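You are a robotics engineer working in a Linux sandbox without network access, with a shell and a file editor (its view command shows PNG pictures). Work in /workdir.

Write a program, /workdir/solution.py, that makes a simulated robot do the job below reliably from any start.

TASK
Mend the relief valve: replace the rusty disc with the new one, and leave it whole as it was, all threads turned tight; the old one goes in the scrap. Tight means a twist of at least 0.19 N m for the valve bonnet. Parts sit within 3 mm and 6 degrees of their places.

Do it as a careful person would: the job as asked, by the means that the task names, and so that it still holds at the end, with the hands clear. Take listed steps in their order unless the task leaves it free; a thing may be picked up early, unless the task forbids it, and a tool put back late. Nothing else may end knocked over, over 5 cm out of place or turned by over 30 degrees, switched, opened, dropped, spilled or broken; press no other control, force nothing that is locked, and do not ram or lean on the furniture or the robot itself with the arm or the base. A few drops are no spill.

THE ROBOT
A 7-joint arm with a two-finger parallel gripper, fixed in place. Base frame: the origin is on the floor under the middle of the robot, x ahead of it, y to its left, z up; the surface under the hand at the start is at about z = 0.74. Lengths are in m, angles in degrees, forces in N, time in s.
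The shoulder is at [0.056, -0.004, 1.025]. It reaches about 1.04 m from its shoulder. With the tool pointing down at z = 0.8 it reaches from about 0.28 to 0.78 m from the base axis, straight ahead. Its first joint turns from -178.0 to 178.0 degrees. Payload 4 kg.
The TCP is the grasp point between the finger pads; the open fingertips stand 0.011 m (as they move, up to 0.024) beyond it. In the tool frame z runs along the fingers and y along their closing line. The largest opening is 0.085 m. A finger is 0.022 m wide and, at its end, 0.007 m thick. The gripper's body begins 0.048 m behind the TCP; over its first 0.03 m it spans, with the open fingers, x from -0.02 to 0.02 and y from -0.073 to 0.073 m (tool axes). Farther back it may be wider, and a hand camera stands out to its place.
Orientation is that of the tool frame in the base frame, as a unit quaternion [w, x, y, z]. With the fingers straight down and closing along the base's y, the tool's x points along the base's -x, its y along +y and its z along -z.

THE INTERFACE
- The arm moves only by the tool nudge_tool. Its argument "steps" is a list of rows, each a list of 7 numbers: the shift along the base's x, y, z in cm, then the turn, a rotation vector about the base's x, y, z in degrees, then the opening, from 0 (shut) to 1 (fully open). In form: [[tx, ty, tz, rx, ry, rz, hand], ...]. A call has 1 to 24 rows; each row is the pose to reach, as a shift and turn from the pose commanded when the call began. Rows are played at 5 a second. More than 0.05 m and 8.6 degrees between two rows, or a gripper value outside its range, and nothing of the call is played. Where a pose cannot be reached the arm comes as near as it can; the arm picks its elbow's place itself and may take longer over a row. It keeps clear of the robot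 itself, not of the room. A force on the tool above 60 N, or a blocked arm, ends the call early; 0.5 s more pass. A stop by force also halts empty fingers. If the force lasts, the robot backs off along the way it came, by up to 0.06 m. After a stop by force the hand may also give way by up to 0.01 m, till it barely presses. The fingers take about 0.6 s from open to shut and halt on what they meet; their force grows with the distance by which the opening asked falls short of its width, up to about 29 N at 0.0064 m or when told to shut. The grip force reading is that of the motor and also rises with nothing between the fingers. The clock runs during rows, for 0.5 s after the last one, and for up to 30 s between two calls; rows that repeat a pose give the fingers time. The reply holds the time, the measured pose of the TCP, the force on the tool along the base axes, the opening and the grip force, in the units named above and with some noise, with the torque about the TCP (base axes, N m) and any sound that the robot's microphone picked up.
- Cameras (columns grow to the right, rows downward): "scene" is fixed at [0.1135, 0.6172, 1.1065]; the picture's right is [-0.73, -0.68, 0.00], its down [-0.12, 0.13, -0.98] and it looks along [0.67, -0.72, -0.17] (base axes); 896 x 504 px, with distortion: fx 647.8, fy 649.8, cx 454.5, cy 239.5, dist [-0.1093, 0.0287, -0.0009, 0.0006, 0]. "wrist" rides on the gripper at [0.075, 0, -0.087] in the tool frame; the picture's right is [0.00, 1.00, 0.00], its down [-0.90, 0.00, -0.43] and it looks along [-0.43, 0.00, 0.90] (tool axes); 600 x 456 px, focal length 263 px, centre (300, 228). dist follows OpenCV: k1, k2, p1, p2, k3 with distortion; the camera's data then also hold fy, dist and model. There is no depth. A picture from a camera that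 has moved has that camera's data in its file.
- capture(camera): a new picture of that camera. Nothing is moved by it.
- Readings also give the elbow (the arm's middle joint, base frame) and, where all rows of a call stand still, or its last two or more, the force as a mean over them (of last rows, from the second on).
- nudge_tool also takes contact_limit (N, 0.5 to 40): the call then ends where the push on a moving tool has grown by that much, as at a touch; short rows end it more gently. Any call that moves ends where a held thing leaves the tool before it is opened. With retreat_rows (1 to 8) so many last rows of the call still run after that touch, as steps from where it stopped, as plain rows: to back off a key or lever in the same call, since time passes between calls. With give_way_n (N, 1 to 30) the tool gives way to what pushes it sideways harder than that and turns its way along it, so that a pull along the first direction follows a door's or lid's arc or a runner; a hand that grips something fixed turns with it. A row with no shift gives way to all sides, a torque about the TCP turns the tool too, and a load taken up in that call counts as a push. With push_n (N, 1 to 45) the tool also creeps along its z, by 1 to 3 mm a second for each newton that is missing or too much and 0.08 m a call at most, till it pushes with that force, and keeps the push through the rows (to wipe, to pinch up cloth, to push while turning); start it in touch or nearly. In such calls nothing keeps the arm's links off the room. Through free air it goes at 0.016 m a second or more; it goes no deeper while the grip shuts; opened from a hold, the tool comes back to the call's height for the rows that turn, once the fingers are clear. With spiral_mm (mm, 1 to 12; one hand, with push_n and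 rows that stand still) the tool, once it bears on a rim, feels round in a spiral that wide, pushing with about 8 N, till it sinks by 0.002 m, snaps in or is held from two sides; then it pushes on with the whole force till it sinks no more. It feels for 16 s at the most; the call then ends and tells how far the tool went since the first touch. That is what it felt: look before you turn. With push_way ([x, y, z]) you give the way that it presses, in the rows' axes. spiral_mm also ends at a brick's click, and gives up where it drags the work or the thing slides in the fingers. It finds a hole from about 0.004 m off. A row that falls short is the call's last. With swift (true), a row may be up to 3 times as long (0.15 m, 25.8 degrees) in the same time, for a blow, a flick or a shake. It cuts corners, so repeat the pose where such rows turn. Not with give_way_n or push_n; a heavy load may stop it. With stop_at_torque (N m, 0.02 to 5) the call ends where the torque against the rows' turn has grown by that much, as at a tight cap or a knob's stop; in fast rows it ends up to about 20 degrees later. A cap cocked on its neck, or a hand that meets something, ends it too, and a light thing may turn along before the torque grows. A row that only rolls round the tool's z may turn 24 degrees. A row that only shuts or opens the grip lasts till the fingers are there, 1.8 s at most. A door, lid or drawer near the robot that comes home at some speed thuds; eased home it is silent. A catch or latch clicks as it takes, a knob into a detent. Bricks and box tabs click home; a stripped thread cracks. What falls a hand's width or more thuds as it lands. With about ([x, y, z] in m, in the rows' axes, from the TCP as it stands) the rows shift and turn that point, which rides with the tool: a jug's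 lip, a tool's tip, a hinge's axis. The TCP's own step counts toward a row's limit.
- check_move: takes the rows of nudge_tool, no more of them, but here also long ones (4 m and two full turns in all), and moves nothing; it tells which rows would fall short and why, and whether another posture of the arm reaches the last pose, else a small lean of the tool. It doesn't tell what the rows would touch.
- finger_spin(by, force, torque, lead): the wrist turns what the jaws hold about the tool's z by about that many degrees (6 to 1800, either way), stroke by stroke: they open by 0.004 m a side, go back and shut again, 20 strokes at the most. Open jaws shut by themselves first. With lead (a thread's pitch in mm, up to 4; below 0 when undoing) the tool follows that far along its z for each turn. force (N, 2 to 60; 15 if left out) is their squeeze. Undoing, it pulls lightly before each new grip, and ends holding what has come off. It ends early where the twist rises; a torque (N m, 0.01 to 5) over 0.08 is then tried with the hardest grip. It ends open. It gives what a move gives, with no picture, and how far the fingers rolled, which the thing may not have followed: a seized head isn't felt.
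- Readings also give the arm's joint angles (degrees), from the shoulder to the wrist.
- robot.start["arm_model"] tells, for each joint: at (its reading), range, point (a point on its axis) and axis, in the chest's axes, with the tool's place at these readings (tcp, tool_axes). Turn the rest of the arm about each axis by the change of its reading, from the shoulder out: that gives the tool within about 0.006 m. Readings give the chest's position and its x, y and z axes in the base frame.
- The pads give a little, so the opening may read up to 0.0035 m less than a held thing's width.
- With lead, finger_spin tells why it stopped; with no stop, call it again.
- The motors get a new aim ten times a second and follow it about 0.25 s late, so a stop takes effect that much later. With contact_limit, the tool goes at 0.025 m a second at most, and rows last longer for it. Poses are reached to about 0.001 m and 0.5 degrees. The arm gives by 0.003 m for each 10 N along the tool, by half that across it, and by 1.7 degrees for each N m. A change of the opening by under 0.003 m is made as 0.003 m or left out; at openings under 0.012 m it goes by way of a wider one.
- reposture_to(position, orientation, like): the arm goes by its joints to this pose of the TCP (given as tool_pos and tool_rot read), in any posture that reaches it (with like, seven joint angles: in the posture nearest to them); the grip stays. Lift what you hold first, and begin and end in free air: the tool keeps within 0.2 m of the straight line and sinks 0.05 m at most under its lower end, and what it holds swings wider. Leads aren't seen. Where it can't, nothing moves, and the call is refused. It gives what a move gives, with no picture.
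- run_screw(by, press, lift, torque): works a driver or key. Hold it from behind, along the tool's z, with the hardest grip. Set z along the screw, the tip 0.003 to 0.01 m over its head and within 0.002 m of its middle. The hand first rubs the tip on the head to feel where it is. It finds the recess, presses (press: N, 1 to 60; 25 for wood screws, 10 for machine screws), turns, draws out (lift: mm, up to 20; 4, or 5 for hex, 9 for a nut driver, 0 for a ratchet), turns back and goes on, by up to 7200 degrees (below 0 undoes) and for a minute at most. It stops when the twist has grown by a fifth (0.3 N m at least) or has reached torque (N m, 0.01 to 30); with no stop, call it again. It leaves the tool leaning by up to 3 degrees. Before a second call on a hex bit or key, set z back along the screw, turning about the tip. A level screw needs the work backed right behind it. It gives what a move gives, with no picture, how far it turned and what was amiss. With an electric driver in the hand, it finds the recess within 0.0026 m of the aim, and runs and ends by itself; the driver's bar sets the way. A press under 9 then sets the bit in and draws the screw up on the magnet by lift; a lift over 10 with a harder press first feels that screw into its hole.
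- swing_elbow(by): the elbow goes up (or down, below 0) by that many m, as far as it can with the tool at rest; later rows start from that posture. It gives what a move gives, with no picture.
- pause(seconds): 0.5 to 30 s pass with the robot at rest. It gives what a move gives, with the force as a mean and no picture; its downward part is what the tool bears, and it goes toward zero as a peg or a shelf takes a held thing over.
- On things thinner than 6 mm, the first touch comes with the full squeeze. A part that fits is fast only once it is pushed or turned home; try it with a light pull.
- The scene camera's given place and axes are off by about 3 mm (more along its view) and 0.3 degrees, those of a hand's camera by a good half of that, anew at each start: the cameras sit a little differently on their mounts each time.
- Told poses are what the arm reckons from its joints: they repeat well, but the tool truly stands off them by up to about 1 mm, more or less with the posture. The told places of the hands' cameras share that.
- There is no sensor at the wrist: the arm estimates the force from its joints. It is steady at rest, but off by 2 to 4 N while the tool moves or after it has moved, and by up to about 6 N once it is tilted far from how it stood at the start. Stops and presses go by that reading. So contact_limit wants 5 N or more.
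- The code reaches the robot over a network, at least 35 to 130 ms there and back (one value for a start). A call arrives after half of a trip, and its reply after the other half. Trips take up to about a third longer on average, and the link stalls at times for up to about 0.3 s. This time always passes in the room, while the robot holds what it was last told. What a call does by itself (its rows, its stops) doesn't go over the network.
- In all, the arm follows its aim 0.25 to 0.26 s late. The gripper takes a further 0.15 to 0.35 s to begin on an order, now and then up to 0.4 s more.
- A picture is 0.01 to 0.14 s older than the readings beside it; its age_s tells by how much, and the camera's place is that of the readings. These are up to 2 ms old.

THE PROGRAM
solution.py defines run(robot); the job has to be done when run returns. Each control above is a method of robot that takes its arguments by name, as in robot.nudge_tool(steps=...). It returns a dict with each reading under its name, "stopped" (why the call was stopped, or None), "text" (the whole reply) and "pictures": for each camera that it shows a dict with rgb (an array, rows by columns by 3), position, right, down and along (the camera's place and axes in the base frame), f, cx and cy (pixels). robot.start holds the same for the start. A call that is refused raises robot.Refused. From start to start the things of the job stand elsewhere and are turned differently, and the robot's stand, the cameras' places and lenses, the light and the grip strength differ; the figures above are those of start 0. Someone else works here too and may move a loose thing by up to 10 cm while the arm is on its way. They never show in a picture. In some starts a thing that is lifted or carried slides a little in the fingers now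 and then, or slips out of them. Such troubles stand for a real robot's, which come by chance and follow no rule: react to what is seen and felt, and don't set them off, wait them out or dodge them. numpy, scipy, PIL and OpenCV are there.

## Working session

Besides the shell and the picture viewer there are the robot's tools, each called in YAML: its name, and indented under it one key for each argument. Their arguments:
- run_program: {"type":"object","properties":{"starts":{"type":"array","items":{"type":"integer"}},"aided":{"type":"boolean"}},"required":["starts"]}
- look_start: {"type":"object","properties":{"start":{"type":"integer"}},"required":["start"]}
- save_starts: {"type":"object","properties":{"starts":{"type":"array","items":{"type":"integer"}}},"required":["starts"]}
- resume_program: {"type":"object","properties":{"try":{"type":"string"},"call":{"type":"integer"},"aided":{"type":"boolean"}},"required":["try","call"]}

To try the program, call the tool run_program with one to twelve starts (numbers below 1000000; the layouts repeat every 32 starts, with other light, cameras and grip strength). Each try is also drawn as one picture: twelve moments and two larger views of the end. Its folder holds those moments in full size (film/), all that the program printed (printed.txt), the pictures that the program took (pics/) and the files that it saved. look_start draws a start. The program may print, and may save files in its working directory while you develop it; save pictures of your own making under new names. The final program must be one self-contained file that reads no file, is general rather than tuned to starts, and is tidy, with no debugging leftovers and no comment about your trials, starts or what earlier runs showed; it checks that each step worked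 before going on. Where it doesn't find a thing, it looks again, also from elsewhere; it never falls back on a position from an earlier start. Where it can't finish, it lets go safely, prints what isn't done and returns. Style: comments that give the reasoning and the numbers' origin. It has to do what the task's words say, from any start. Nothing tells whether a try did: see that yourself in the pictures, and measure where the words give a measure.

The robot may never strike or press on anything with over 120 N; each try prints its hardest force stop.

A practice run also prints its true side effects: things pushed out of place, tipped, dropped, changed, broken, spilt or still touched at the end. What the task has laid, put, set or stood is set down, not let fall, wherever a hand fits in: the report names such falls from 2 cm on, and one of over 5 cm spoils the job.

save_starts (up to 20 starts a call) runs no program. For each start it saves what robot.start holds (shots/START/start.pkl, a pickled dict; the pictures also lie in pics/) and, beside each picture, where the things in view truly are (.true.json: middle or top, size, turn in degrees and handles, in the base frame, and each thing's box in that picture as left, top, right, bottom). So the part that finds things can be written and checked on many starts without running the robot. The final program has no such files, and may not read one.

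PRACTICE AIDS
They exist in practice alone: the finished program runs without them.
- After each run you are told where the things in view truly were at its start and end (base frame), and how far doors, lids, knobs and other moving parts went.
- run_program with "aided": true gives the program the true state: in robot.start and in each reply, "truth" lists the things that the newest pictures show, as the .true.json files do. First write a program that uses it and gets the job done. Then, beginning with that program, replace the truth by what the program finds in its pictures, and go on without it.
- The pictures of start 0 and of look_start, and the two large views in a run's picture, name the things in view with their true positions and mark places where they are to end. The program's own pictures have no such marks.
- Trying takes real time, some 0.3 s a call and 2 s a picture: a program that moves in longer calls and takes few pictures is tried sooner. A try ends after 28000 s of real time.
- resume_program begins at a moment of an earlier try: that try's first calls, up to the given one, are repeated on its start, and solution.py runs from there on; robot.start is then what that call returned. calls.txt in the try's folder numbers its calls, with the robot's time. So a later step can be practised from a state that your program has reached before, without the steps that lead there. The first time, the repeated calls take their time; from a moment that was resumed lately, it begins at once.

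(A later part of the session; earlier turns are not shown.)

```bash
cd /workdir; cut -c1-230 runs/009_start0/log.txt | head -230
```

```text
   0.0  > survey
   1.3    . nudge 1  [0.343, -0.285, 1.12] F [0.8, 0.7, -0.4] Mz -0.23 w 0.0851 J [-43, 12, 3, 79, -1, 89, -134]
   9.1    . repos 0  [0.5303, -0.1497, 1.1203] F [0.2, -0.4, -0.4] Mz 0.02 w 0.0851 J [-26, 22, -13, 66, 4, 87, 6]
  10.3       truth new disc [0.705, 0.163, 0.792] 0
  10.3       truth valve bonnet [0.73, 0.05, 0.858] 0
  10.3       truth scrap [0.74, -0.26, 0.744] None
  10.3       truth scrap tray [0.74, -0.26, 0.755] 0
  10.3    view 1 [ 0.5301 -0.1499  1.1203] w 0.0851
  11.9    . nudge 4  [0.5294, -0.1506, 1.1199] F [-0.1, -1.3, -0.1] Mz 0.1 w 0.0851 J [-34, 5, -13, 96, -6, 50, 15]
  13.0    view 2 [ 0.5296 -0.1503  1.1196] w 0.0851
  16.8    . nudge 14  [0.5297, 0.2504, 1.1194] F [0.4, -1.0, -0.1] Mz 0.14 w 0.0851 J [7, 13, -33, 88, 24, 55, -33]
  17.9    view 3 [0.5298 0.2498 1.1198] w 0.0851
  19.5    . nudge 4  [0.5298, 0.2497, 1.1195] F [0.3, -1.1, 0.6] Mz 0.03 w 0.0851 J [11, 31, -35, 57, 19, 92, -26]
  20.6    view 4 [0.5298 0.2497 1.1196] w 0.0851
  20.6      fit [v1, v2, v3, v4] S(P([0.7303 0.0503 0.7985] lean 0.0 az 7) e0.56 c0.85 n458 m6.6) moved [-0.3  0.1  0. ]
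  20.6      fit [v1, v2, v3, v4] S(P([ 0.9866 -0.0496  0.7985] lean 0.0 az 39) e0.09 c0.38 n104 m-0.4) moved [-0.  -0.4 -0. ]
  20.6    < find_valve [v1, v2, v3, v4] = [0.7303 0.0503 0.74  ] cpu 0.3
  20.6    < find_tray [v1, v2, v3, v4] = [[ 0.745 -0.26   0.744], 95] cpu 0.1
  20.6    > search new disc [v1, v2, v3, v4]
  20.6      < candidates new disc [v1, v2, v3, v4] = <generator object Bench.candidates at 0x7f8b9a953100> cpu 0.0
  20.6      > look_at [0.7054 0.1629 0.7701] 0.1100 0.0500
  20.6        > travel H([0.7176 0.1144 0.9385] 14 0.0)
  24.3          . nudge 8  [0.7175, 0.1136, 0.9372] F [0.4, -0.4, -0.9] Mz -0.02 w 0.0851 J [2, 59, -29, 34, 25, 90, -4]
  25.4           truth relief valve leaflet [1.058, 0.061, 0.873] 0
  25.4        view 5 [0.717  0.1139 0.938 ] w 0.0851
  25.4        > travel H([0.6931 0.2113 0.8801] 14 0.0)
  27.0          . nudge 4  [0.6934, 0.2105, 0.8861] F [1.3, -0.1, -0.5] Mz -0.08 w 0.0851 J [10, 60, -28, 41, 24, 82, -14]
  27.9          . nudge 1  [0.6929, 0.2116, 0.8797] F [0.4, -0.3, -0.4] Mz -0.02 w 0.0851 J [10, 61, -28, 42, 24, 82, -14]
  29.0        view 6 [0.693  0.2115 0.8797] w 0.0851
  29.0      < look_at = [v5, v6] cpu 0.1
  29.0        fit [v5, v6] S(P([0.705  0.1629 0.74  ] lean 0.0 az 36) e0.63 c0.92 n178 m5.3) moved [ 0.2  0.1 -0. ]
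  29.0      < identify new disc [v5, v6] P([0.7054 0.1628 0.7401] lean 0.1 az 96) = P([0.705  0.1629 0.74  ] lean 0.0 az 36) cpu 1.8
  29.0  > unscrew
  29.0    < top_grip bonnet [P([0.7303 0.0503 0.8685] lean 0.0 az 0)] = G(yaw 4 tilt 0 pinch [0.  0.  7.2] spare 22) cpu 0.0
  29.0    > approach bonnet G(yaw 4 tilt 0 pinch [0.  0.  7.2] spare 22)
  32.3      . nudge 1  [0.6929, 0.2114, 0.8796] F [0.4, -0.3, -0.2] Mz -0.01 w 0.0652 J [10, 61, -28, 42, 24, 81, -14]
  32.3      > travel H([0.7303 0.0503 0.9503] 4 0.0)
  33.2        . nudge 1  [0.6926, 0.2109, 0.8945] F [0.0, 0.6, -1.5] Mz -0.07 w 0.0652 J [10, 60, -28, 40, 24, 83, -14]
  35.2        . nudge 6  [0.7297, 0.0492, 0.9493] F [1.0, 0.5, -0.4] Mz -0.14 w 0.0652 J [-2, 60, -27, 28, 24, 94, -7]
  36.3      view 7 [0.7297 0.0496 0.9496] w 0.0652
  36.3      fit [v7] S(P([0.7295 0.05   0.7985] lean 0.0 az -104) e0.63 c0.88 n215 m5.5) moved [ 0.4  0.3 -0. ]
  37.3      . nudge 1  [0.7297, 0.0496, 0.9495] F [0.9, 0.7, -0.8] Mz -0.14 w 0.0652 J [-2, 60, -27, 29, 24, 94, -7]
  40.8      . nudge 14 G [0.7295, 0.0492, 0.8802] F [1.3, -0.6, -0.5] Mz 0.07 w 0.0652 J [-3, 62, -27, 39, 24, 83, -9]
  41.9      view 8 [0.7292 0.05   0.8805] w 0.0652
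  41.9      fit [v8] S(P([0.7293 0.0501 0.7985] lean 0.0 az -154) e0.58 c0.85 n296 m5.5) moved [-0.2  0.1  0. ]
  43.1      . nudge 2 G [0.7294, 0.0503, 0.8774] F [0.3, -0.1, -0.9] Mz 0.06 w 0.0652 J [-3, 62, -27, 40, 23, 82, -9]
  44.0    . nudge 1  [0.7294, 0.0503, 0.8777] F [0.3, -0.1, -0.9] Mz 0.06 w 0.0652 J [-3, 62, -27, 40, 23, 82, -9]
  44.0    > stroke G(yaw 4 tilt 0 pinch [0.  0.  7.2] spare 22) 275
  45.2      . nudge 1  [0.7294, 0.0504, 0.8777] F [0.3, 0.0, -1.0] Mz 0.05 w 0.0593 J [-3, 62, -27, 40, 23, 82, -9]
  47.9      . nudge 6  [0.7292, 0.0498, 0.8775] F [1.1, -0.4, 0.0] Mz -0.01 w 0.0593 J [19, 64, 53, 42, -46, 87, -120]
  49.0      . nudge 2  [0.7292, 0.0498, 0.8775] F [1.1, -0.2, 0.0] Mz -0.01 w 0.0593 J [19, 64, 53, 42, -46, 87, -120]
  50.0      . nudge 2  [0.7293, 0.0511, 0.8776] F [1.1, -1.0, 0.2] Mz -0.05 w 0.0593 J [19, 64, 53, 42, -46, 88, -120]
  51.0      . nudge 2  [0.7293, 0.0494, 0.8774] F [1.1, -0.7, 0.2] Mz -0.06 w 0.0593 J [19, 64, 53, 42, -46, 87, -120]
  52.0      . nudge 2  [0.7293, 0.0494, 0.8774] F [1.0, -0.6, 0.1] Mz -0.06 w 0.0593 J [19, 64, 53, 42, -46, 87, -120]
  54.0      . nudge 1  [0.7299, 0.0501, 0.8773] F [5.9, -0.8, -0.1] Mz -0.08 w 0.0424 J [19, 64, 53, 42, -46, 87, -120]
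  59.0      . nudge 12  [0.7298, 0.0504, 0.8783] F [3.4, -1.5, -0.3] Mz -0.06 w 0.0424 J [-8, 65, -44, 40, 39, 85, 123]
  59.0    < stroke = 275.0000 cpu 0.0
  59.0    > stroke G(yaw 4 tilt 0 pinch [0.  0.  7.2] spare 22) 275
  60.2      . nudge 1  [0.7297, 0.0504, 0.8784] F [0.8, -0.7, -0.6] Mz -0.08 w 0.0587 J [-7, 65, -44, 40, 39, 85, 123]
  65.4      . nudge 12  [0.7287, 0.0496, 0.8778] F [-0.8, -0.8, -1.4] Mz -0.1 w 0.0587 J [20, 65, 59, 42, -51, 90, -119]
  66.5      . nudge 2  [0.7294, 0.0503, 0.8784] F [-0.4, -0.6, -0.4] Mz -0.1 w 0.0587 J [20, 65, 59, 42, -51, 90, -119]
  67.7      . nudge 1  [0.7304, 0.0506, 0.8787] F [0.8, -1.6, -0.2] Mz -0.08 w 0.0424 J [20, 66, 59, 42, -51, 90, -119]
  72.8      . nudge 12  [0.7301, 0.05, 0.8797] F [3.6, -1.9, -1.0] Mz -0.14 w 0.0424 J [-8, 66, -50, 39, 44, 87, 122]
  72.8    < stroke = 275.0000 cpu 0.0
  72.8    > stroke G(yaw 4 tilt 0 pinch [0.  0.  7.2] spare 22) 275
  74.1      . nudge 1  [0.7298, 0.0511, 0.8798] F [0.9, 0.1, -0.8] Mz -0.1 w 0.0593 J [-8, 66, -49, 39, 44, 87, 121]
  79.1      . nudge 12  [0.7303, 0.0508, 0.8797] F [0.6, -0.4, -0.3] Mz -0.12 w 0.0593 J [19, 64, 52, 42, -45, 88, -121]
  80.1      . nudge 2  [0.7293, 0.0501, 0.8794] F [0.7, -0.5, -0.2] Mz -0.12 w 0.0593 J [19, 64, 51, 42, -44, 87, -121]
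  81.4      . nudge 1  [0.7292, 0.049, 0.8796] F [1.9, -1.3, 0.4] Mz -0.18 w 0.0428 J [19, 64, 51, 42, -44, 87, -120]
  86.4      . nudge 12  [0.7287, 0.0509, 0.8806] F [1.0, 0.1, 0.0] Mz 0.06 w 0.0428 J [-9, 66, -52, 39, 45, 87, 121]
  86.4    < stroke = 275.0000 cpu 0.0
  86.4    > stroke G(yaw 4 tilt 0 pinch [0.  0.  7.2] spare 22) 275
  87.7      . nudge 1  [0.7288, 0.0499, 0.881] F [0.4, -1.5, 1.0] Mz -0.05 w 0.0597 J [-9, 66, -51, 39, 45, 87, 121]
  92.8      . nudge 12  [0.7289, 0.0504, 0.8805] F [1.0, -0.5, -0.3] Mz 0.03 w 0.0597 J [17, 62, 44, 42, -38, 86, -123]
  93.8      . nudge 2  [0.7289, 0.05, 0.8814] F [0.9, -0.8, 0.5] Mz 0.01 w 0.0597 J [17, 62, 43, 42, -38, 86, -123]
  94.8      . nudge 2  [0.7295, 0.0491, 0.881] F [0.7, -1.0, 0.2] Mz 0.01 w 0.0597 J [17, 62, 43, 41, -38, 86, -123]
  95.9      . nudge 2  [0.7295, 0.0508, 0.8809] F [0.7, -1.4, 0.0] Mz 0.01 w 0.0597 J [17, 62, 43, 41, -38, 86, -123]
  96.9      . nudge 2  [0.7288, 0.0501, 0.8809] F [0.9, -1.7, 0.0] Mz -0.05 w 0.0597 J [17, 62, 43, 42, -38, 86, -123]
  98.3      . nudge 1  [0.7294, 0.0497, 0.8812] F [2.3, -2.6, -0.2] Mz -0.05 w 0.0428 J [17, 62, 43, 42, -38, 86, -123]
 103.4      . nudge 12  [0.729, 0.0506, 0.8821] F [0.5, 0.0, 0.5] Mz -0.02 w 0.0428 J [-9, 66, -51, 39, 45, 87, 121]
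 103.4    < stroke = 275.0000 cpu 0.0
 103.4    > comes_up
 104.8      . nudge 3  [0.7292, 0.0499, 0.885] F [0.5, -0.8, -3.5] Mz -0.07 w 0.0428 J [-9, 66, -51, 39, 45, 88, 121]
 106.0      . nudge 3  [0.7292, 0.0503, 0.8823] F [0.4, -0.7, 0.0] Mz 0.04 w 0.0428 J [-9, 66, -51, 39, 45, 87, 121]
 106.0    < comes_up = False cpu 0.0
 106.0    > stroke G(yaw 4 tilt 0 pinch [0.  0.  7.2] spare 22) 120
 107.2      . nudge 1  [0.7292, 0.0503, 0.8823] F [0.7, -0.7, -0.3] Mz 0.05 w 0.0597 J [-9, 66, -51, 39, 45, 87, 121]
 111.0      . nudge 9  [0.7295, 0.0504, 0.8814] F [0.0, -0.8, -0.8] Mz -0.08 w 0.0597 J [18, 63, 48, 41, -42, 87, -44]
 112.0      . nudge 2  [0.7293, 0.05, 0.8819] F [-0.1, -1.0, -0.8] Mz -0.09 w 0.0597 J [18, 63, 48, 42, -41, 87, -44]
 113.2      . nudge 1  [0.7295, 0.0503, 0.8819] F [0.4, -0.3, -0.5] Mz -0.08 w 0.0428 J [18, 63, 48, 41, -41, 87, -44]
 115.7      . nudge 6  [0.7292, 0.0496, 0.8817] F [0.8, -0.1, -1.1] Mz -0.09 w 0.0428 J [-5, 62, -33, 40, 29, 83, 49]
 115.7    < stroke = 120.0000 cpu 0.0
 115.7    > comes_up
 116.9      . nudge 3  [0.7291, 0.0497, 0.8862] F [0.2, -0.7, -4.8] Mz -0.15 w 0.0428 J [-5, 62, -33, 39, 29, 84, 49]
 118.2      . nudge 3  [0.7295, 0.0497, 0.8819] F [0.1, 0.1, -1.9] Mz -0.06 w 0.0428 J [-5, 62, -33, 40, 29, 83, 49]
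 118.2    < comes_up = True cpu 0.0
 119.4    . nudge 1  [0.7295, 0.0497, 0.8821] F [-0.4, 0.0, 0.0] Mz -0.08 w 0.0655 J [-5, 62, -33, 40, 29, 83, 49]
 120.9    . nudge 3  [0.7292, 0.0497, 0.8829] F [0.6, 0.9, 0.4] Mz -0.17 w 0.0655 J [6, 59, 8, 40, -6, 81, 2]
 122.4    . nudge 4  [0.7288, 0.0498, 0.9573] F [1.1, -0.5, -1.2] Mz -0.24 w 0.0655 J [6, 58, 7, 29, -6, 93, 2]
 123.7    . repos 0  [0.7293, 0.0499, 0.9576] F [0.6, -0.1, -1.7] Mz -0.21 w 0.0655 J [8, 58, 18, 29, -14, 94, 4]
 123.7  > bring bonnet table
 123.7    < top_grip bonnet [P([0.7293 0.0501 0.91  ] lean 0.0 az 0)] = G(yaw 4 tilt 5 pinch [0.  0.  8.1] spare 22) cpu 0.0
 123.7    > pick bonnet G(yaw 4 tilt 5 pinch [0.  0.  8.1] spare 22)
 123.7      > approach bonnet G(yaw 4 tilt 5 pinch [0.  0.  8.1] spare 22)
 124.6        . nudge 1  [0.7293, 0.0502, 0.9574] F [0.7, -0.2, -1.7] Mz -0.21 w 0.0655 J [8, 58, 17, 29, -14, 94, 4]
 124.6        > travel H([0.7286 0.0501 0.9557] 4 5.0)
 125.5          . nudge 1  [0.7282, 0.0502, 0.9547] F [1.5, 0.3, -0.6] Mz -0.1 w 0.0655 J [11, 52, 20, 43, -16, 82, 7]
 126.6           truth valve bonnet [0.73, 0.05, 0.862] 0
 126.6        view 9 [0.7282 0.0502 0.9554] w 0.0655
 126.6        fit [v9] S(P([0.7294 0.05   0.803 ] lean 0.0 az -71) e0.62 c0.90 n202 m5.4) moved [ 0.1 -0.2  0. ]
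 127.7        . nudge 1  [0.7282, 0.0502, 0.9555] F [1.3, 0.1, -0.7] Mz -0.12 w 0.0655 J [11, 52, 20, 43, -16, 82, 7]
 131.1        . nudge 14 G [0.7287, 0.0501, 0.8849] F [0.6, -0.9, -0.4] Mz 0.04 w 0.0655 J [11, 54, 19, 51, -16, 72, 8]
 132.3        view 10 [0.7287 0.05   0.8856] w 0.0655
 132.3        fit [v10] S(P([0.7288 0.05   0.803 ] lean 0.0 az -142) e0.58 c0.88 n287 m5.6) moved [0.1 0.  0. ]
 133.6        . nudge 2 G [0.7276, 0.0501, 0.8832] F [0.0, -0.6, -1.0] Mz -0.08 w 0.0655 J [12, 54, 19, 52, -16, 71, 8]
 134.6        . nudge 2  [0.7291, 0.05, 0.8831] F [0.0, -0.9, -0.7] Mz -0.08 w 0.0655 J [11, 54, 19, 52, -16, 71, 8]
 135.7        . nudge 2  [0.7276, 0.0501, 0.8834] F [0.3, -1.6, -0.8] Mz -0.03 w 0.0655 J [12, 54, 19, 52, -16, 71, 8]
 136.7        . nudge 2  [0.7276, 0.05, 0.8833] F [0.4, -1.6, -0.7] Mz -0.03 w 0.0655 J [12, 54, 19, 52, -16, 71, 8]
 137.7        . nudge 2  [0.7284, 0.0496, 0.883] F [0.4, -1.6, -0.9] Mz -0.06 w 0.0655 J [11, 54, 19, 52, -16, 71, 8]
 140.1      . nudge 1  [0.729, 0.0501, 0.8828] F [-0.2, -1.3, -1.0] Mz -0.08 w 0.0424 J [11, 54, 19, 52, -16, 71, 8]
 141.2      view 11 [0.729  0.0501 0.8828] w 0.0424
 141.2      fit [v11] S(P([0.7292 0.0501 0.803 ] lean 0.0 az -173) e0.54 c0.87 n289 m5.0) moved [-0.2  0.1  0. ]
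 142.9      . nudge 4  [0.7286, 0.0503, 0.8924] F [0.8, -1.2, -5.0] Mz -0.08 w 0.0424 J [11, 54, 19, 51, -16, 72, 8]
 142.9    > set_aside
 142.9      > lift_clear
 144.9        . nudge 7  [0.7287, 0.0494, 0.9762] F [1.1, -1.1, -3.7] Mz -0.06 w 0.0424 J [10, 52, 19, 39, -15, 86, 6]
 144.9        > check_hold
 146.1             truth spindle guide [0.73, 0.05, 0.813] 0
 146.1             truth spring plate [0.73, 0.05, 0.835] 0
 146.1             truth valve bonnet [0.73, 0.049, 0.955] 0
 146.1          view 12 [0.7287 0.0496 0.9758] w 0.0424
 146.1          fit [v12] S(P([0.7288 0.0495 0.896 ] lean 0.0 az 179) e0.52 c0.86 n290 m4.7) moved [-0.1 -0.   0. ]
 146.1        < check_hold = True cpu 0.1
 146.1      < plan_set_aside = H([0.5898 0.0698 0.8199] 8 5.0) cpu 0.0
 146.1      > travel H([0.5898 0.0698 0.8599] 8 5.0)
 149.1        . nudge 10  [0.5896, 0.0706, 0.8828] F [1.6, -0.9, -3.5] Mz 0.09 w 0.0424 J [19, 36, 18, 88, -14, 52, 12]
 150.1        . nudge 2  [0.5899, 0.07, 0.8594] F [-0.3, -0.9, -4.2] Mz 0.18 w 0.0424 J [18, 38, 18, 90, -15, 49, 12]
 150.1      > check_hold
 151.3           truth valve bonnet [0.59, 0.07, 0.839] 0
 151.3        view 13 [0.5898 0.07   0.8596] w 0.0424
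 151.3        fit [v13] S(P([0.5899 0.0704 0.7798] lean 0.3 az -92) e0.57 c0.87 n290 m5.4) moved [-0.1 -0.   0. ]
 151.3      < check_hold = True cpu 0.1
 151.3      > set_down H([0.5898 0.0698 0.8199] 8 5.0) 0.7400
 153.5        . nudge 7 G [0.5898, 0.07, 0.8246] F [-0.3, -0.6, -3.7] Mz 0.03 w 0.0424 J [17, 41, 16, 92, -16, 44, 13]
 155.6        . nudge 9 G [0.59, 0.0705, 0.8202] F [0.5, -0.5, -2.5] Mz -0.04 w 0.0424 J [17, 42, 16, 92, -16, 44, 13] stopped in row 7: the force on the tool changed by as much as was asked; the commanded pose now lies on the row
 157.0        . nudge 5 G [0.5898, 0.0706, 0.8202] F [0.3, -0.6, -2.3] Mz -0.06 w 0.0424 J [17, 42, 16, 92, -16, 44, 13] stopped in row 4: the force on the tool changed by as much as was asked; the commanded pose now lies on the r
 158.3          . nudge 1  [0.5899, 0.0706, 0.8204] F [0.5, -0.6, 0.1] Mz -0.06 w 0.0648 J [17, 42, 16, 92, -16, 44, 13]
 158.3        < let_go = bonnet cpu 0.0
 159.4           truth valve bonnet [0.591, 0.071, 0.8] 0
 159.4        view 14 [0.5898 0.0706 0.8202] w 0.0648
 159.4        fit [v14] S(P([0.5897 0.0712 0.7402] lean 0.3 az -68) e0.59 c0.85 n294 m5.6) moved [0.4 0.2 0. ]
 159.4  > bring upper spring plate table
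 159.4    < top_grip upper spring plate [P([0.7293 0.0501 0.91  ] lean 0.0 az 0)] = G(yaw 4 tilt 0 pinch [ 0.   0.  15.7] spare 22) cpu 0.0
 159.4    > pick upper spring plate G(yaw 4 tilt 0 pinch [ 0.   0.  15.7] spare 22)
 159.4      > approach upper spring plate G(yaw 4 tilt 0 pinch [ 0.   0.  15.7] spare 22)
 160.9        . nudge 1  [0.5898, 0.0706, 0.8202] F [0.5, -0.5, 0.1] Mz -0.06 w 0.054 J [17, 42, 16, 92, -16, 44, 13]
 160.9        > travel H([0.7293 0.0501 0.9299] 4 0.0)
 162.2          . nudge 3  [0.5895, 0.0704, 0.8975] F [0.2, -1.1, -0.6] Mz 0.02 w 0.054 J [18, 35, 18, 87, -13, 54, 10]
 163.9          . nudge 5  [0.729, 0.0501, 0.9295] F [0.4, -0.7, -0.4] Mz -0.12 w 0.054 J [9, 58, 18, 34, -15, 89, 5]
 165.0           truth valve spring [0.73, 0.05, 0.856] 0
 165.0           truth spring plate [0.73, 0.05, 0.877] 180
 165.0           truth rusty disc [0.73, 0.05, 0.835] 0
 165.0        view 15 [0.7291 0.0502 0.9299] w 0.0540
 165.0        fit [v15] S(P([0.7296 0.05   0.87  ] lean 0.0 az -42) e0.63 c1.00 n118 m4.7) moved [-0.3 -0.1 -0. ]
 166.1        . nudge 1  [0.7291, 0.0502, 0.9299] F [0.3, -0.7, -0.2] Mz -0.14 w 0.054 J [9, 58, 18, 35, -15, 88, 5]
 168.3        . nudge 7 G [0.7293, 0.0503, 0.8973] F [0.6, 0.0, -0.6] Mz 0.02 w 0.054 J [9, 58, 17, 39, -15, 84, 6]
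 169.5        view 16 [0.7295 0.0501 0.8977] w 0.0540
 169.5        fit [v16] S(P([0.7295 0.0497 0.87  ] lean 0.0 az -34) e0.66 c1.00 n143 m5.5) moved [-0.1  0.2  0. ]
 170.8        . nudge 2 G [0.7296, 0.0502, 0.8951] F [0.9, -0.4, -0.3] Mz 0.05 w 0.054 J [9, 59, 17, 39, -15, 83, 6]
 171.8        . nudge 2  [0.7289, 0.0496, 0.8952] F [1.2, -0.4, -0.3] Mz 0.0 w 0.054 J [9, 58, 17, 40, -15, 83, 6]
 172.8        . nudge 2  [0.73, 0.0497, 0.8947] F [0.5, -0.7, -0.4] Mz 0.0 w 0.054 J [9, 59, 17, 39, -15, 83, 6]
 173.9        . nudge 2  [0.7293, 0.0496, 0.8949] F [0.4, -0.8, -0.6] Mz -0.04 w 0.054 J [9, 58, 17, 40, -15, 83, 6]
 175.9      . nudge 1  [0.7292, 0.0495, 0.8947] F [0.1, -1.0, -0.6] Mz -0.08 w 0.0312 J [9, 59, 17, 39, -15, 84, 6]
 177.1         truth spring plate [0.73, 0.049, 0.877] 179
 177.1         truth rusty disc [0.73, 0.05, 0.836] 0
 177.1      view 17 [0.7292 0.0495 0.8947] w 0.0312
 177.1      fit [v17] S(P([0.7294 0.0495 0.87  ] lean 0.0 az -24) e0.59 c1.00 n124 m4.4) moved [-0.1 -0.2  0. ]
 178.7      . nudge 4  [0.7293, 0.0495, 0.9056] F [-0.4, -1.8, -1.4] Mz -0.31 w 0.0312 J [9, 59, 17, 38, -15, 85, 6]
 178.7    > set_aside
 178.7      > lift_clear
 179.8        . nudge 2  [0.729, 0.049, 0.9216] F [-0.9, -1.3, -0.9] Mz -0.38 w 0.0312 J [9, 58, 17, 35, -15, 88, 6]
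 179.8        > check_hold
 181.0             truth spring plate [0.73, 0.049, 0.903] 179
 181.0             truth rusty disc [0.73, 0.05, 0.835] 0
 181.0          view 18 [0.7289 0.0494 0.9211] w 0.0312
 181.0          fit [v18] S(P([0.7291 0.0493 0.8964] lean 0.0 az -23) e0.56 c1.00 n129 m4.0) moved [ 0.  -0.1  0. ]
 181.0        < check_hold = True cpu 0.1
 181.0      < plan_set_aside = H([ 0.6398 -0.0599  0.7647] -6 -0.1) cpu 0.0
 181.0      > travel H([ 0.6398 -0.0599  0.8047] -6 -0.1)
 183.8        . nudge 10  [0.6398, -0.0599, 0.8172] F [1.2, -0.7, -0.3] Mz -0.11 w 0.0312 J [4, 50, 19, 74, -17, 59, 12]
 184.7        . nudge 1  [0.64, -0.0589, 0.8043] F [1.3, -1.0, -1.1] Mz 0.03 w 0.0312 J [4, 51, 18, 74, -17, 57, 12]
 184.7      > check_hold
 185.8           truth spring plate [0.641, -0.059, 0.787] 179
 185.8        view 19 [ 0.6399 -0.0589  0.8046] w 0.0312
 185.8        fit [v19] S(P([ 0.64   -0.0591  0.7799] lean 0.3 az 54) e0.59 c0.99 n127 m4.3) moved [-0. -0. -0.]
 185.8      < check_hold = True cpu 0.1
 185.8      > set_down H([ 0.6398 -0.0599  0.7647] -6 -0.1) 0.7400
 188.0        . nudge 7 G [0.64, -0.0595, 0.7689] F [1.1, -0.3, -1.1] Mz -0.03 w 0.0312 J [3, 54, 18, 76, -18, 53, 13]
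 190.4        . nudge 9 G [0.6407, -0.0596, 0.7648] F [0.7, -0.5, -0.4] Mz -0.05 w 0.0312 J [3, 55, 17, 75, -18, 53, 13] stopped in row 9: the force on the tool changed by as much as was asked; the commanded pose now lies on the r
 192.0        . nudge 5 G [0.6404, -0.0594, 0.7648] F [1.0, -0.8, 0.4] Mz -0.06 w 0.0312 J [3, 54, 18, 76, -18, 52, 12] stopped in row 5: the force on the tool changed by as much as was asked; the commanded pose now lies on the ro
 193.3          . nudge 1  [0.6404, -0.0594, 0.7648] F [1.0, -0.7, -0.3] Mz -0.06 w 0.054 J [3, 54, 18, 76, -18, 52, 12]
 193.3        < let_go = upper spring plate cpu 0.0
 194.4        view 20 [ 0.6404 -0.0594  0.7648] w 0.0540
 194.4        fit [v20] S(P([ 0.6404 -0.0596  0.7401] lean 0.3 az 81) e0.59 c1.00 n147 m4.8) moved [-0.1  0.  -0. ]
 194.4  > bring spring table
 194.4    < top_grip spring [P([0.7293 0.0501 0.91  ] lean 0.0 az 0)] = G(yaw 4 tilt 0 pinch [0.  0.  9.7] spare 22) cpu 0.0
 194.4    > pick spring G(yaw 4 tilt 0 pinch [0.  0.  9.7] spare 22)
 194.4      > approach spring G(yaw 4 tilt 0 pinch [0.  0.  9.7] spare 22)
 196.0        . nudge 1  [0.6404, -0.0594, 0.7648] F [1.0, -0.6, -0.3] Mz -0.06 w 0.05 J [3, 54, 18, 76, -18, 52, 12]
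 196.0        > travel H([0.7293 0.0501 0.91  ] 4 0.0)
 197.6          . nudge 5  [0.6396, -0.0595, 0.8955] F [0.9, -0.6, -0.7] Mz -0.1 w 0.05 J [4, 45, 19, 69, -14, 68, 10]
 199.3          . nudge 5  [0.7287, 0.0509, 0.91] F [1.2, -0.3, -1.1] Mz -0.2 w 0.0503 J [9, 58, 16, 37, -14, 86, 5]
 200.4        view 21 [0.729  0.0505 0.9097] w 0.0500
 200.4        fit [v21] S(P([0.73   0.0502 0.837 ] lean 0.0 az 109) e0.67 c0.99 n131 m5.3) moved [ 0.1  0.1 -0. ]
 201.5        . nudge 1  [0.7296, 0.0511, 0.9096] F [1.6, 0.0, -0.9] Mz -0.2 w 0.05 J [9, 58, 16, 37, -14, 86, 5]
 203.9        . nudge 9 G [0.7302, 0.0505, 0.869] F [0.7, -1.3, 0.4] Mz -0.01 w 0.05 J [9, 60, 16, 42, -14, 80, 6]
 205.1        view 22 [0.7304 0.0503 0.8695] w 0.0500
 205.1        fit [v22] S(P([0.7301 0.0501 0.837 ] lean 0.0 az 142) e0.62 c0.94 n163 m5.0) moved [ 0.1 -0.1  0. ]
 206.4        . nudge 2 G [0.7301, 0.0506, 0.8666] F [0.6, -0.9, 0.6] Mz 0.02 w 0.05 J [9, 60, 16, 42, -14, 79, 6]
 207.4        . nudge 2  [0.7292, 0.0494, 0.8664] F [0.6, -0.6, 0.8] Mz 0.0 w 0.05 J [9, 60, 16, 42, -14, 79, 6]
 208.5        . nudge 2  [0.73, 0.0503, 0.8666] F [0.6, 0.1, 0.2] Mz -0.02 w 0.05 J [9, 60, 16, 42, -14, 79, 6]
 209.9      . nudge 1  [0.7299, 0.0503, 0.8665] F [0.6, 0.3, 0.2] Mz -0.01 w 0.0283 J [9, 60, 16, 42, -14, 79, 6]
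 211.0      view 23 [0.7299 0.0503 0.8665] w 0.0283
 211.0      fit [v23] S(P([0.7297 0.0502 0.837 ] lean 0.0 az 165) e0.51 c0.89 n169 m3.6) moved [0.2 0.1 0. ]
 212.7      . nudge 4  [0.7302, 0.0508, 0.8767] F [0.4, 1.3, -0.6] Mz -0.12 w 0.0283 J [9, 59, 16, 41, -14, 81, 6]
 212.7    > set_aside
 212.7      > lift_clear
 214.3        . nudge 5  [0.7304, 0.0503, 0.9255] F [0.7, -0.3, -1.0] Mz -0.08 w 0.0283 J [8, 58, 16, 34, -13, 88, 5]
 214.3        > check_hold
 215.5          view 24 [0.7304 0.0506 0.9251] w 0.0283
```

View /workdir/runs/009_start0/film.png

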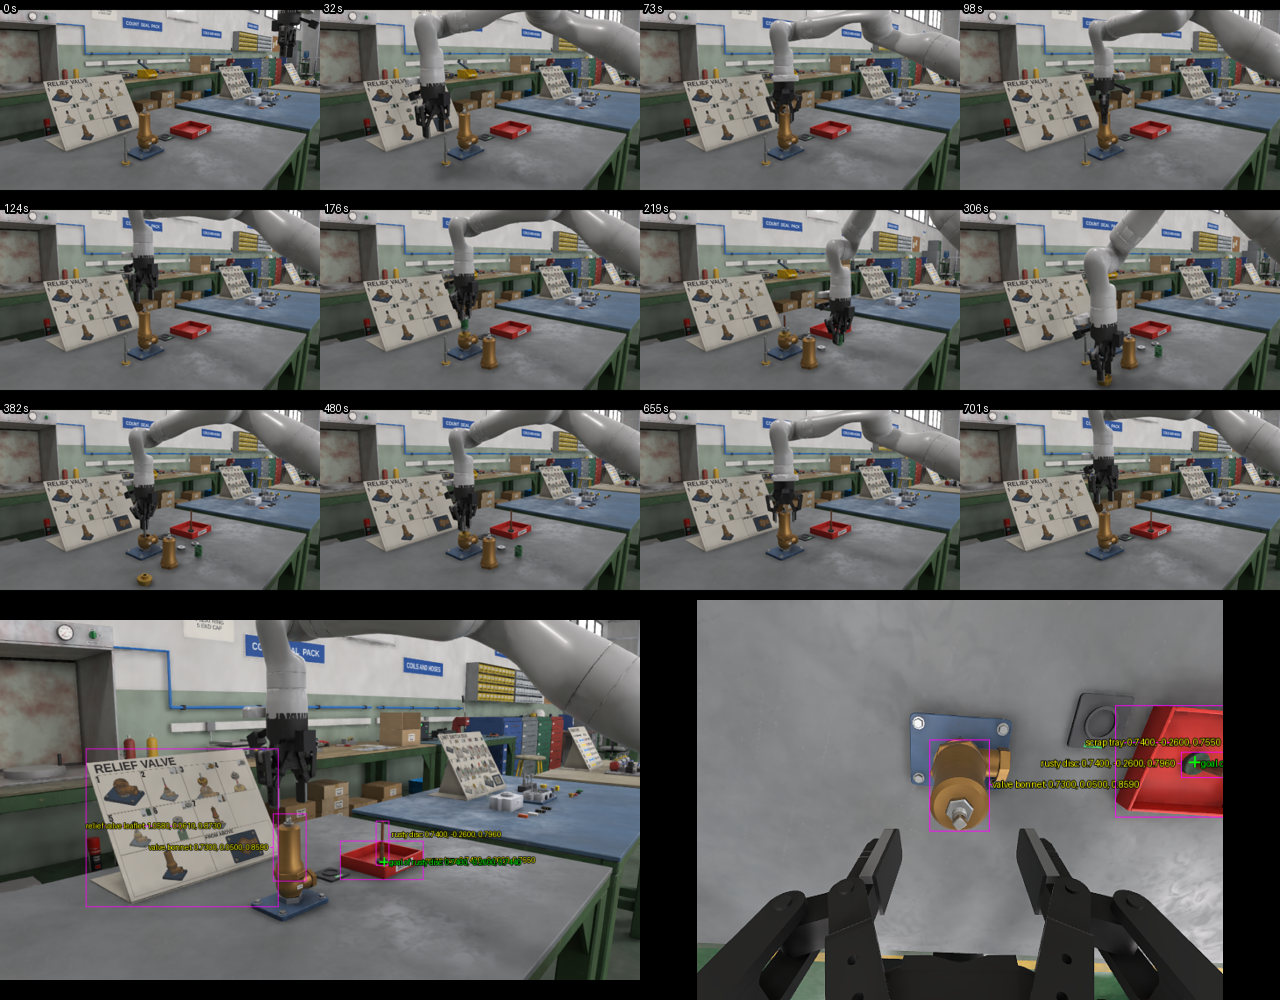

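```bash
cd /workdir; awk '/> screw_on/{f=1} f' runs/009_start0/log.txt | cut -c1-260 | tail -62; echo; awk '/> screw_on/{f=1} f' runs/009_start2/log.txt | cut -c1-260 | grep -v "nudge 2 " | tail -36
```

```text
 618.6  > screw_on
 618.6    < top_grip bonnet [P([0.7293 0.05   0.873 ] lean 0.0 az 0)] = G(yaw 4 tilt 0 pinch [0.  0.  7.2] spare 22) cpu 0.0
 618.6    > approach bonnet G(yaw 4 tilt 0 pinch [0.  0.  7.2] spare 22)
 619.7      . nudge 1  [0.7289, 0.05, 0.883] F [1.3, -1.4, -0.1] Mz 0.02 w 0.0648 J [7, 54, 8, 51, -7, 70, 3]
 619.7      > travel H([0.7292 0.05   0.9548] 4 0.0)
 620.8        . nudge 2  [0.7286, 0.0497, 0.928] F [-0.8, -0.4, -0.9] Mz 0.03 w 0.0648 J [7, 52, 8, 47, -7, 77, 3]
 621.7        . nudge 1  [0.7282, 0.0503, 0.9546] F [0.4, -0.7, -1.2] Mz -0.16 w 0.0648 J [6, 58, 8, 30, -7, 93, 2]
 622.9      view 77 [0.7284 0.0503 0.955 ] w 0.0648
 622.9      fit [v77] S(P([0.7297 0.0501 0.803 ] lean 0.0 az -149) e0.58 c0.88 n214 m4.9) moved [ 0.4  0.1 -0. ]
 623.9      . nudge 1  [0.7284, 0.0503, 0.9552] F [0.4, -0.7, -1.2] Mz -0.17 w 0.0648 J [6, 58, 8, 30, -7, 93, 2]
 627.5      . nudge 14 G [0.7288, 0.0504, 0.8851] F [0.7, -0.6, -0.3] Mz 0.01 w 0.0648 J [7, 59, 8, 40, -7, 82, 2]
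 628.6      view 78 [0.729  0.0505 0.8855] w 0.0648
 628.6      fit [v78] S(P([0.7294 0.0503 0.803 ] lean 0.0 az -149) e0.56 c0.86 n298 m5.3) moved [0.4 0.2 0. ]
 630.1      . nudge 3 G [0.7293, 0.0505, 0.8817] F [1.1, -0.6, -0.1] Mz -0.03 w 0.0648 J [7, 59, 8, 40, -7, 81, 3]
 630.9    . nudge 1  [0.7285, 0.0512, 0.8832] F [0.7, -0.6, -0.4] Mz -0.11 w 0.0648 J [7, 59, 8, 41, -7, 81, 2]
 630.9    > stroke G(yaw 4 tilt 0 pinch [0.  0.  7.2] spare 22) -275
 632.0      . nudge 1  [0.7289, 0.051, 0.8827] F [0.4, -0.2, 0.0] Mz -0.16 w 0.0587 J [7, 59, 8, 40, -7, 81, 2]
 634.8      . nudge 6  [0.7285, 0.0502, 0.8822] F [0.8, -2.3, -0.6] Mz -0.15 w 0.0587 J [-8, 65, -47, 39, 41, 86, 122]
 635.8      . nudge 2  [0.7289, 0.0505, 0.8822] F [0.2, -2.5, -0.7] Mz -0.14 w 0.0587 J [-8, 65, -46, 39, 41, 86, 122]
 636.9      . nudge 2  [0.7297, 0.0499, 0.8825] F [0.3, -1.9, -1.0] Mz -0.17 w 0.0587 J [-8, 65, -46, 39, 41, 86, 122]
 637.9      . nudge 2  [0.7291, 0.0503, 0.8827] F [0.3, -1.9, -1.0] Mz -0.21 w 0.0587 J [-8, 65, -46, 39, 41, 86, 122]
 638.9      . nudge 2  [0.7299, 0.0497, 0.8824] F [0.3, -2.2, -1.3] Mz -0.19 w 0.0587 J [-8, 65, -46, 39, 41, 86, 122]
 640.3      . nudge 1  [0.7301, 0.05, 0.8824] F [1.5, -1.5, -1.6] Mz -0.19 w 0.0424 J [-8, 65, -46, 39, 41, 86, 122]
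 647.8      . nudge 12  [0.7299, 0.0503, 0.8814] F [1.8, -1.2, -0.6] Mz -0.18 w 0.0424 J [18, 63, 48, 41, -42, 87, -122]
 647.8    < stroke = -275.0000 cpu 0.0
 647.8    > stroke G(yaw 4 tilt 0 pinch [0.  0.  7.2] spare 22) -275
 648.8      . nudge 1  [0.7298, 0.0503, 0.8814] F [0.7, -1.3, -0.5] Mz -0.14 w 0.0593 J [18, 63, 48, 41, -42, 87, -122]
 653.9      . nudge 12  [0.7295, 0.0499, 0.881] F [1.1, -1.1, -1.3] Mz -0.12 w 0.0593 J [-8, 66, -49, 39, 43, 87, 122]
 654.9      . nudge 2  [0.7296, 0.0501, 0.8811] F [1.2, -0.9, -1.3] Mz -0.12 w 0.0593 J [-8, 66, -48, 39, 43, 87, 122]
 656.0      . nudge 2  [0.7296, 0.0501, 0.8811] F [1.1, -0.8, -1.3] Mz -0.12 w 0.0593 J [-8, 66, -48, 39, 43, 87, 122]
 657.0      . nudge 2  [0.7296, 0.0501, 0.8811] F [1.2, -0.8, -1.4] Mz -0.11 w 0.0593 J [-8, 66, -48, 39, 43, 87, 122]
 658.0      . nudge 2  [0.7289, 0.0506, 0.8812] F [0.9, -0.8, -0.6] Mz -0.16 w 0.0593 J [-8, 65, -48, 39, 43, 87, 121]
 659.2      . nudge 1  [0.7288, 0.0507, 0.8814] F [2.8, 0.2, -0.6] Mz -0.1 w 0.0428 J [-8, 65, -48, 40, 43, 86, 121]
 667.2      . nudge 12  [0.7291, 0.0495, 0.8801] F [2.7, -1.9, -0.4] Mz -0.08 w 0.0428 J [20, 65, 57, 42, -49, 89, -120]
 667.2    < stroke = -275.0000 cpu 0.0
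 667.2    > stroke G(yaw 4 tilt 0 pinch [0.  0.  7.2] spare 22) -275
 668.4      . nudge 1  [0.7285, 0.0507, 0.8805] F [-0.2, -0.8, 0.4] Mz -0.13 w 0.0597 J [20, 65, 57, 42, -49, 89, -119]
 673.5      . nudge 12  [0.7283, 0.0505, 0.8806] F [1.0, -1.0, -1.0] Mz -0.13 w 0.0597 J [-8, 64, -45, 40, 39, 86, 123]
 674.5      . nudge 2  [0.729, 0.0498, 0.8801] F [0.8, -1.0, -1.0] Mz -0.16 w 0.0597 J [-8, 65, -44, 39, 39, 86, 123]
 675.5      . nudge 2  [0.7299, 0.0506, 0.8801] F [0.7, -1.3, -0.6] Mz -0.15 w 0.0597 J [-7, 65, -44, 39, 39, 86, 123]
 676.5      . nudge 2  [0.729, 0.0496, 0.8804] F [0.6, -1.2, -0.3] Mz -0.12 w 0.0597 J [-8, 64, -44, 39, 39, 86, 123]
 677.6      . nudge 2  [0.7297, 0.0506, 0.8802] F [0.7, -1.0, -0.1] Mz -0.14 w 0.0597 J [-7, 65, -44, 39, 39, 86, 123]
 679.0      . nudge 1  [0.7295, 0.0503, 0.8802] F [0.9, -1.2, 0.3] Mz -0.17 w 0.0428 J [-7, 65, -44, 39, 39, 86, 123]
 682.0      . nudge 12  [0.7299, 0.0503, 0.8798] F [-0.4, -1.4, -0.1] Mz -0.05 w 0.0428 J [5, 59, 4, 40, -4, 81, 52] stopped in row 5: the torque grew by the amount asked; the commanded pose is now the measured one
 682.0    < stroke = -87.5162 cpu 0.0
 691.1    . finge 0  [0.7297, 0.0498, 0.8791] F [1.3, -0.5, 0.2] Mz 0.0 w 0.0648 J [12, 60, 27, 41, -24, 82, -120] fingers rolled: 180.0 strokes: 2
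 691.9    . nudge 1  [0.7297, 0.0497, 0.879] F [1.4, -0.6, 0.2] Mz 0.0 w 0.0648 J [12, 60, 27, 41, -24, 82, -120]
 694.5    . nudge 6  [0.73, 0.0497, 0.8794] F [0.6, -0.5, -0.2] Mz -0.09 w 0.0648 J [-8, 66, -48, 39, 42, 87, -15]
 696.0    . nudge 4  [0.7291, 0.0507, 0.9525] F [1.0, 1.1, -2.3] Mz -0.11 w 0.0648 J [-4, 63, -46, 28, 41, 97, -11]
 699.7    . repos 0  [0.7289, 0.0502, 0.9532] F [1.1, -0.9, -1.2] Mz -0.15 w 0.0648 J [8, 58, 18, 29, -15, 94, 4]
 699.7  < screw_on = False cpu 0.4
 699.7  > withdraw
 700.6    . nudge 1  [0.7288, 0.0502, 0.953] F [1.2, -0.8, -1.2] Mz -0.16 w 0.0648 J [8, 58, 18, 29, -15, 94, 4]

 634.4      view 78 [ 0.7196 -0.1498  0.8853] w 0.0655
 634.4      fit [v78] S(P([ 0.7196 -0.1498  0.803 ] lean 0.0 az 139) e0.51 c0.90 n296 m4.9) moved [-0.2 -0.1  0. ]
 635.7      . nudge 3 G [0.7192, -0.1497, 0.8817] F [-0.2, -1.3, 0.0] Mz 0.15 w 0.0655 J [-12, 60, 5, 38, -4, 82, 2]
 640.3    . nudge 1  [0.7185, -0.1501, 0.8813] F [0.1, -1.6, 0.4] Mz 0.08 w 0.0655 J [-12, 60, 5, 38, -4, 82, 2]
 640.3    > stroke G(yaw -13 tilt 0 pinch [0.  0.  7.2] spare 22) -275
 641.5      . nudge 1  [0.7186, -0.1501, 0.8814] F [0.1, -1.6, 0.3] Mz 0.08 w 0.0596 J [-12, 60, 5, 38, -4, 82, 2]
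 644.3      . nudge 6  [0.7189, -0.1502, 0.8818] F [0.2, -0.7, 1.2] Mz 0.03 w 0.0596 J [-24, 66, -47, 37, 42, 87, 123]
 649.4      . nudge 1  [0.7198, -0.1494, 0.882] F [-1.5, 0.0, 1.1] Mz 0.05 w 0.0428 J [-24, 66, -46, 37, 42, 87, 123]
 654.5      . nudge 12  [0.7197, -0.15, 0.8808] F [-3.4, -2.3, -0.1] Mz 0.0 w 0.0428 J [-1, 63, 45, 39, -39, 87, -123]
 654.5    < stroke = -275.0000 cpu 0.0
 654.5    > stroke G(yaw -13 tilt 0 pinch [0.  0.  7.2] spare 22) -275
 655.6      . nudge 1  [0.7202, -0.1496, 0.8809] F [-0.7, -0.9, 0.5] Mz -0.04 w 0.0596 J [-1, 64, 45, 38, -39, 88, -124]
 660.7      . nudge 12  [0.7205, -0.1501, 0.8814] F [-0.2, -1.4, -0.2] Mz 0.11 w 0.0596 J [-24, 66, -45, 36, 40, 87, 124]
 665.7      . nudge 1  [0.7199, -0.1501, 0.8805] F [-0.2, -1.0, 0.2] Mz -0.01 w 0.0423 J [-24, 66, -44, 36, 40, 87, 124]
 671.6      . nudge 12  [0.7201, -0.1498, 0.8794] F [-0.8, -0.8, -0.5] Mz 0.11 w 0.0423 J [2, 65, 55, 39, -48, 90, -120]
 671.6    < stroke = -275.0000 cpu 0.0
 671.6    > stroke G(yaw -13 tilt 0 pinch [0.  0.  7.2] spare 22) -275
 672.7      . nudge 1  [0.7201, -0.1499, 0.8795] F [-0.3, -0.5, -0.6] Mz 0.13 w 0.0591 J [2, 65, 55, 39, -48, 89, -120]
 677.8      . nudge 12  [0.7195, -0.1497, 0.8795] F [-0.9, -0.7, -0.5] Mz 0.07 w 0.0591 J [-25, 67, -50, 37, 45, 88, 123]
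 678.9      . nudge 1  [0.72, -0.1496, 0.8799] F [-1.2, 0.0, -0.4] Mz 0.07 w 0.0423 J [-25, 67, -50, 36, 45, 88, 123]
 683.9      . nudge 12  [0.7196, -0.1502, 0.8788] F [0.2, -0.8, -0.4] Mz 0.02 w 0.042 J [0, 63, 45, 40, -40, 87, -123]
 683.9    < stroke = -275.0000 cpu 0.0
 683.9    > stroke G(yaw -13 tilt 0 pinch [0.  0.  7.2] spare 22) -275
 685.1      . nudge 1  [0.7198, -0.1498, 0.8789] F [0.7, -0.7, -0.6] Mz 0.04 w 0.0588 J [0, 63, 45, 40, -40, 87, -123]
 690.1      . nudge 12  [0.7196, -0.15, 0.8789] F [-0.8, -1.1, 0.2] Mz 0.05 w 0.0588 J [-24, 65, -43, 37, 38, 86, 125]
 691.5      . nudge 1  [0.7197, -0.1498, 0.8784] F [-1.2, -0.9, 0.0] Mz 0.06 w 0.0428 J [-23, 65, -42, 37, 38, 86, 124]
 696.6      . nudge 22  [0.7205, -0.1496, 0.8777] F [0.1, 0.8, -0.1] Mz -0.19 w 0.042 J [-7, 60, 19, 39, -17, 82, -113] stopped in row 22: the torque grew by the amount asked; the commanded pose is now the measured one
 696.6    < stroke = -257.0532 cpu 0.0
 708.5    . finge 0  [0.7207, -0.1495, 0.8775] F [-0.3, 0.5, -0.2] Mz 0.04 w 0.0641 J [-7, 61, 20, 39, -17, 82, -116] fingers rolled: 1.0 strokes: 2 stopped: the twist at the wrist rose to the torque asked for
 709.2    . nudge 1  [0.7207, -0.1495, 0.8775] F [-0.3, 0.5, -0.2] Mz 0.05 w 0.0641 J [-7, 61, 20, 39, -17, 82, -116]
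 711.7    . nudge 6  [0.7206, -0.1497, 0.8767] F [-0.9, -0.5, -1.2] Mz 0.02 w 0.0641 J [-22, 64, -36, 36, 32, 85, -12]
 713.2    . nudge 4  [0.719, -0.1495, 0.953] F [-0.1, -1.3, 0.7] Mz -0.02 w 0.0641 J [-19, 62, -35, 25, 31, 97, -8]
 716.2    . repos 0  [0.72, -0.1502, 0.9528] F [-0.4, 0.0, -0.3] Mz 0.01 w 0.0641 J [-11, 60, 12, 25, -10, 95, 3]
 716.2  < screw_on = True cpu 0.4
 716.2  > withdraw
 717.0    . nudge 1  [0.7199, -0.1501, 0.9527] F [-0.2, 0.1, -0.5] Mz 0.0 w 0.0641 J [-11, 60, 12, 26, -10, 95, 3]
```

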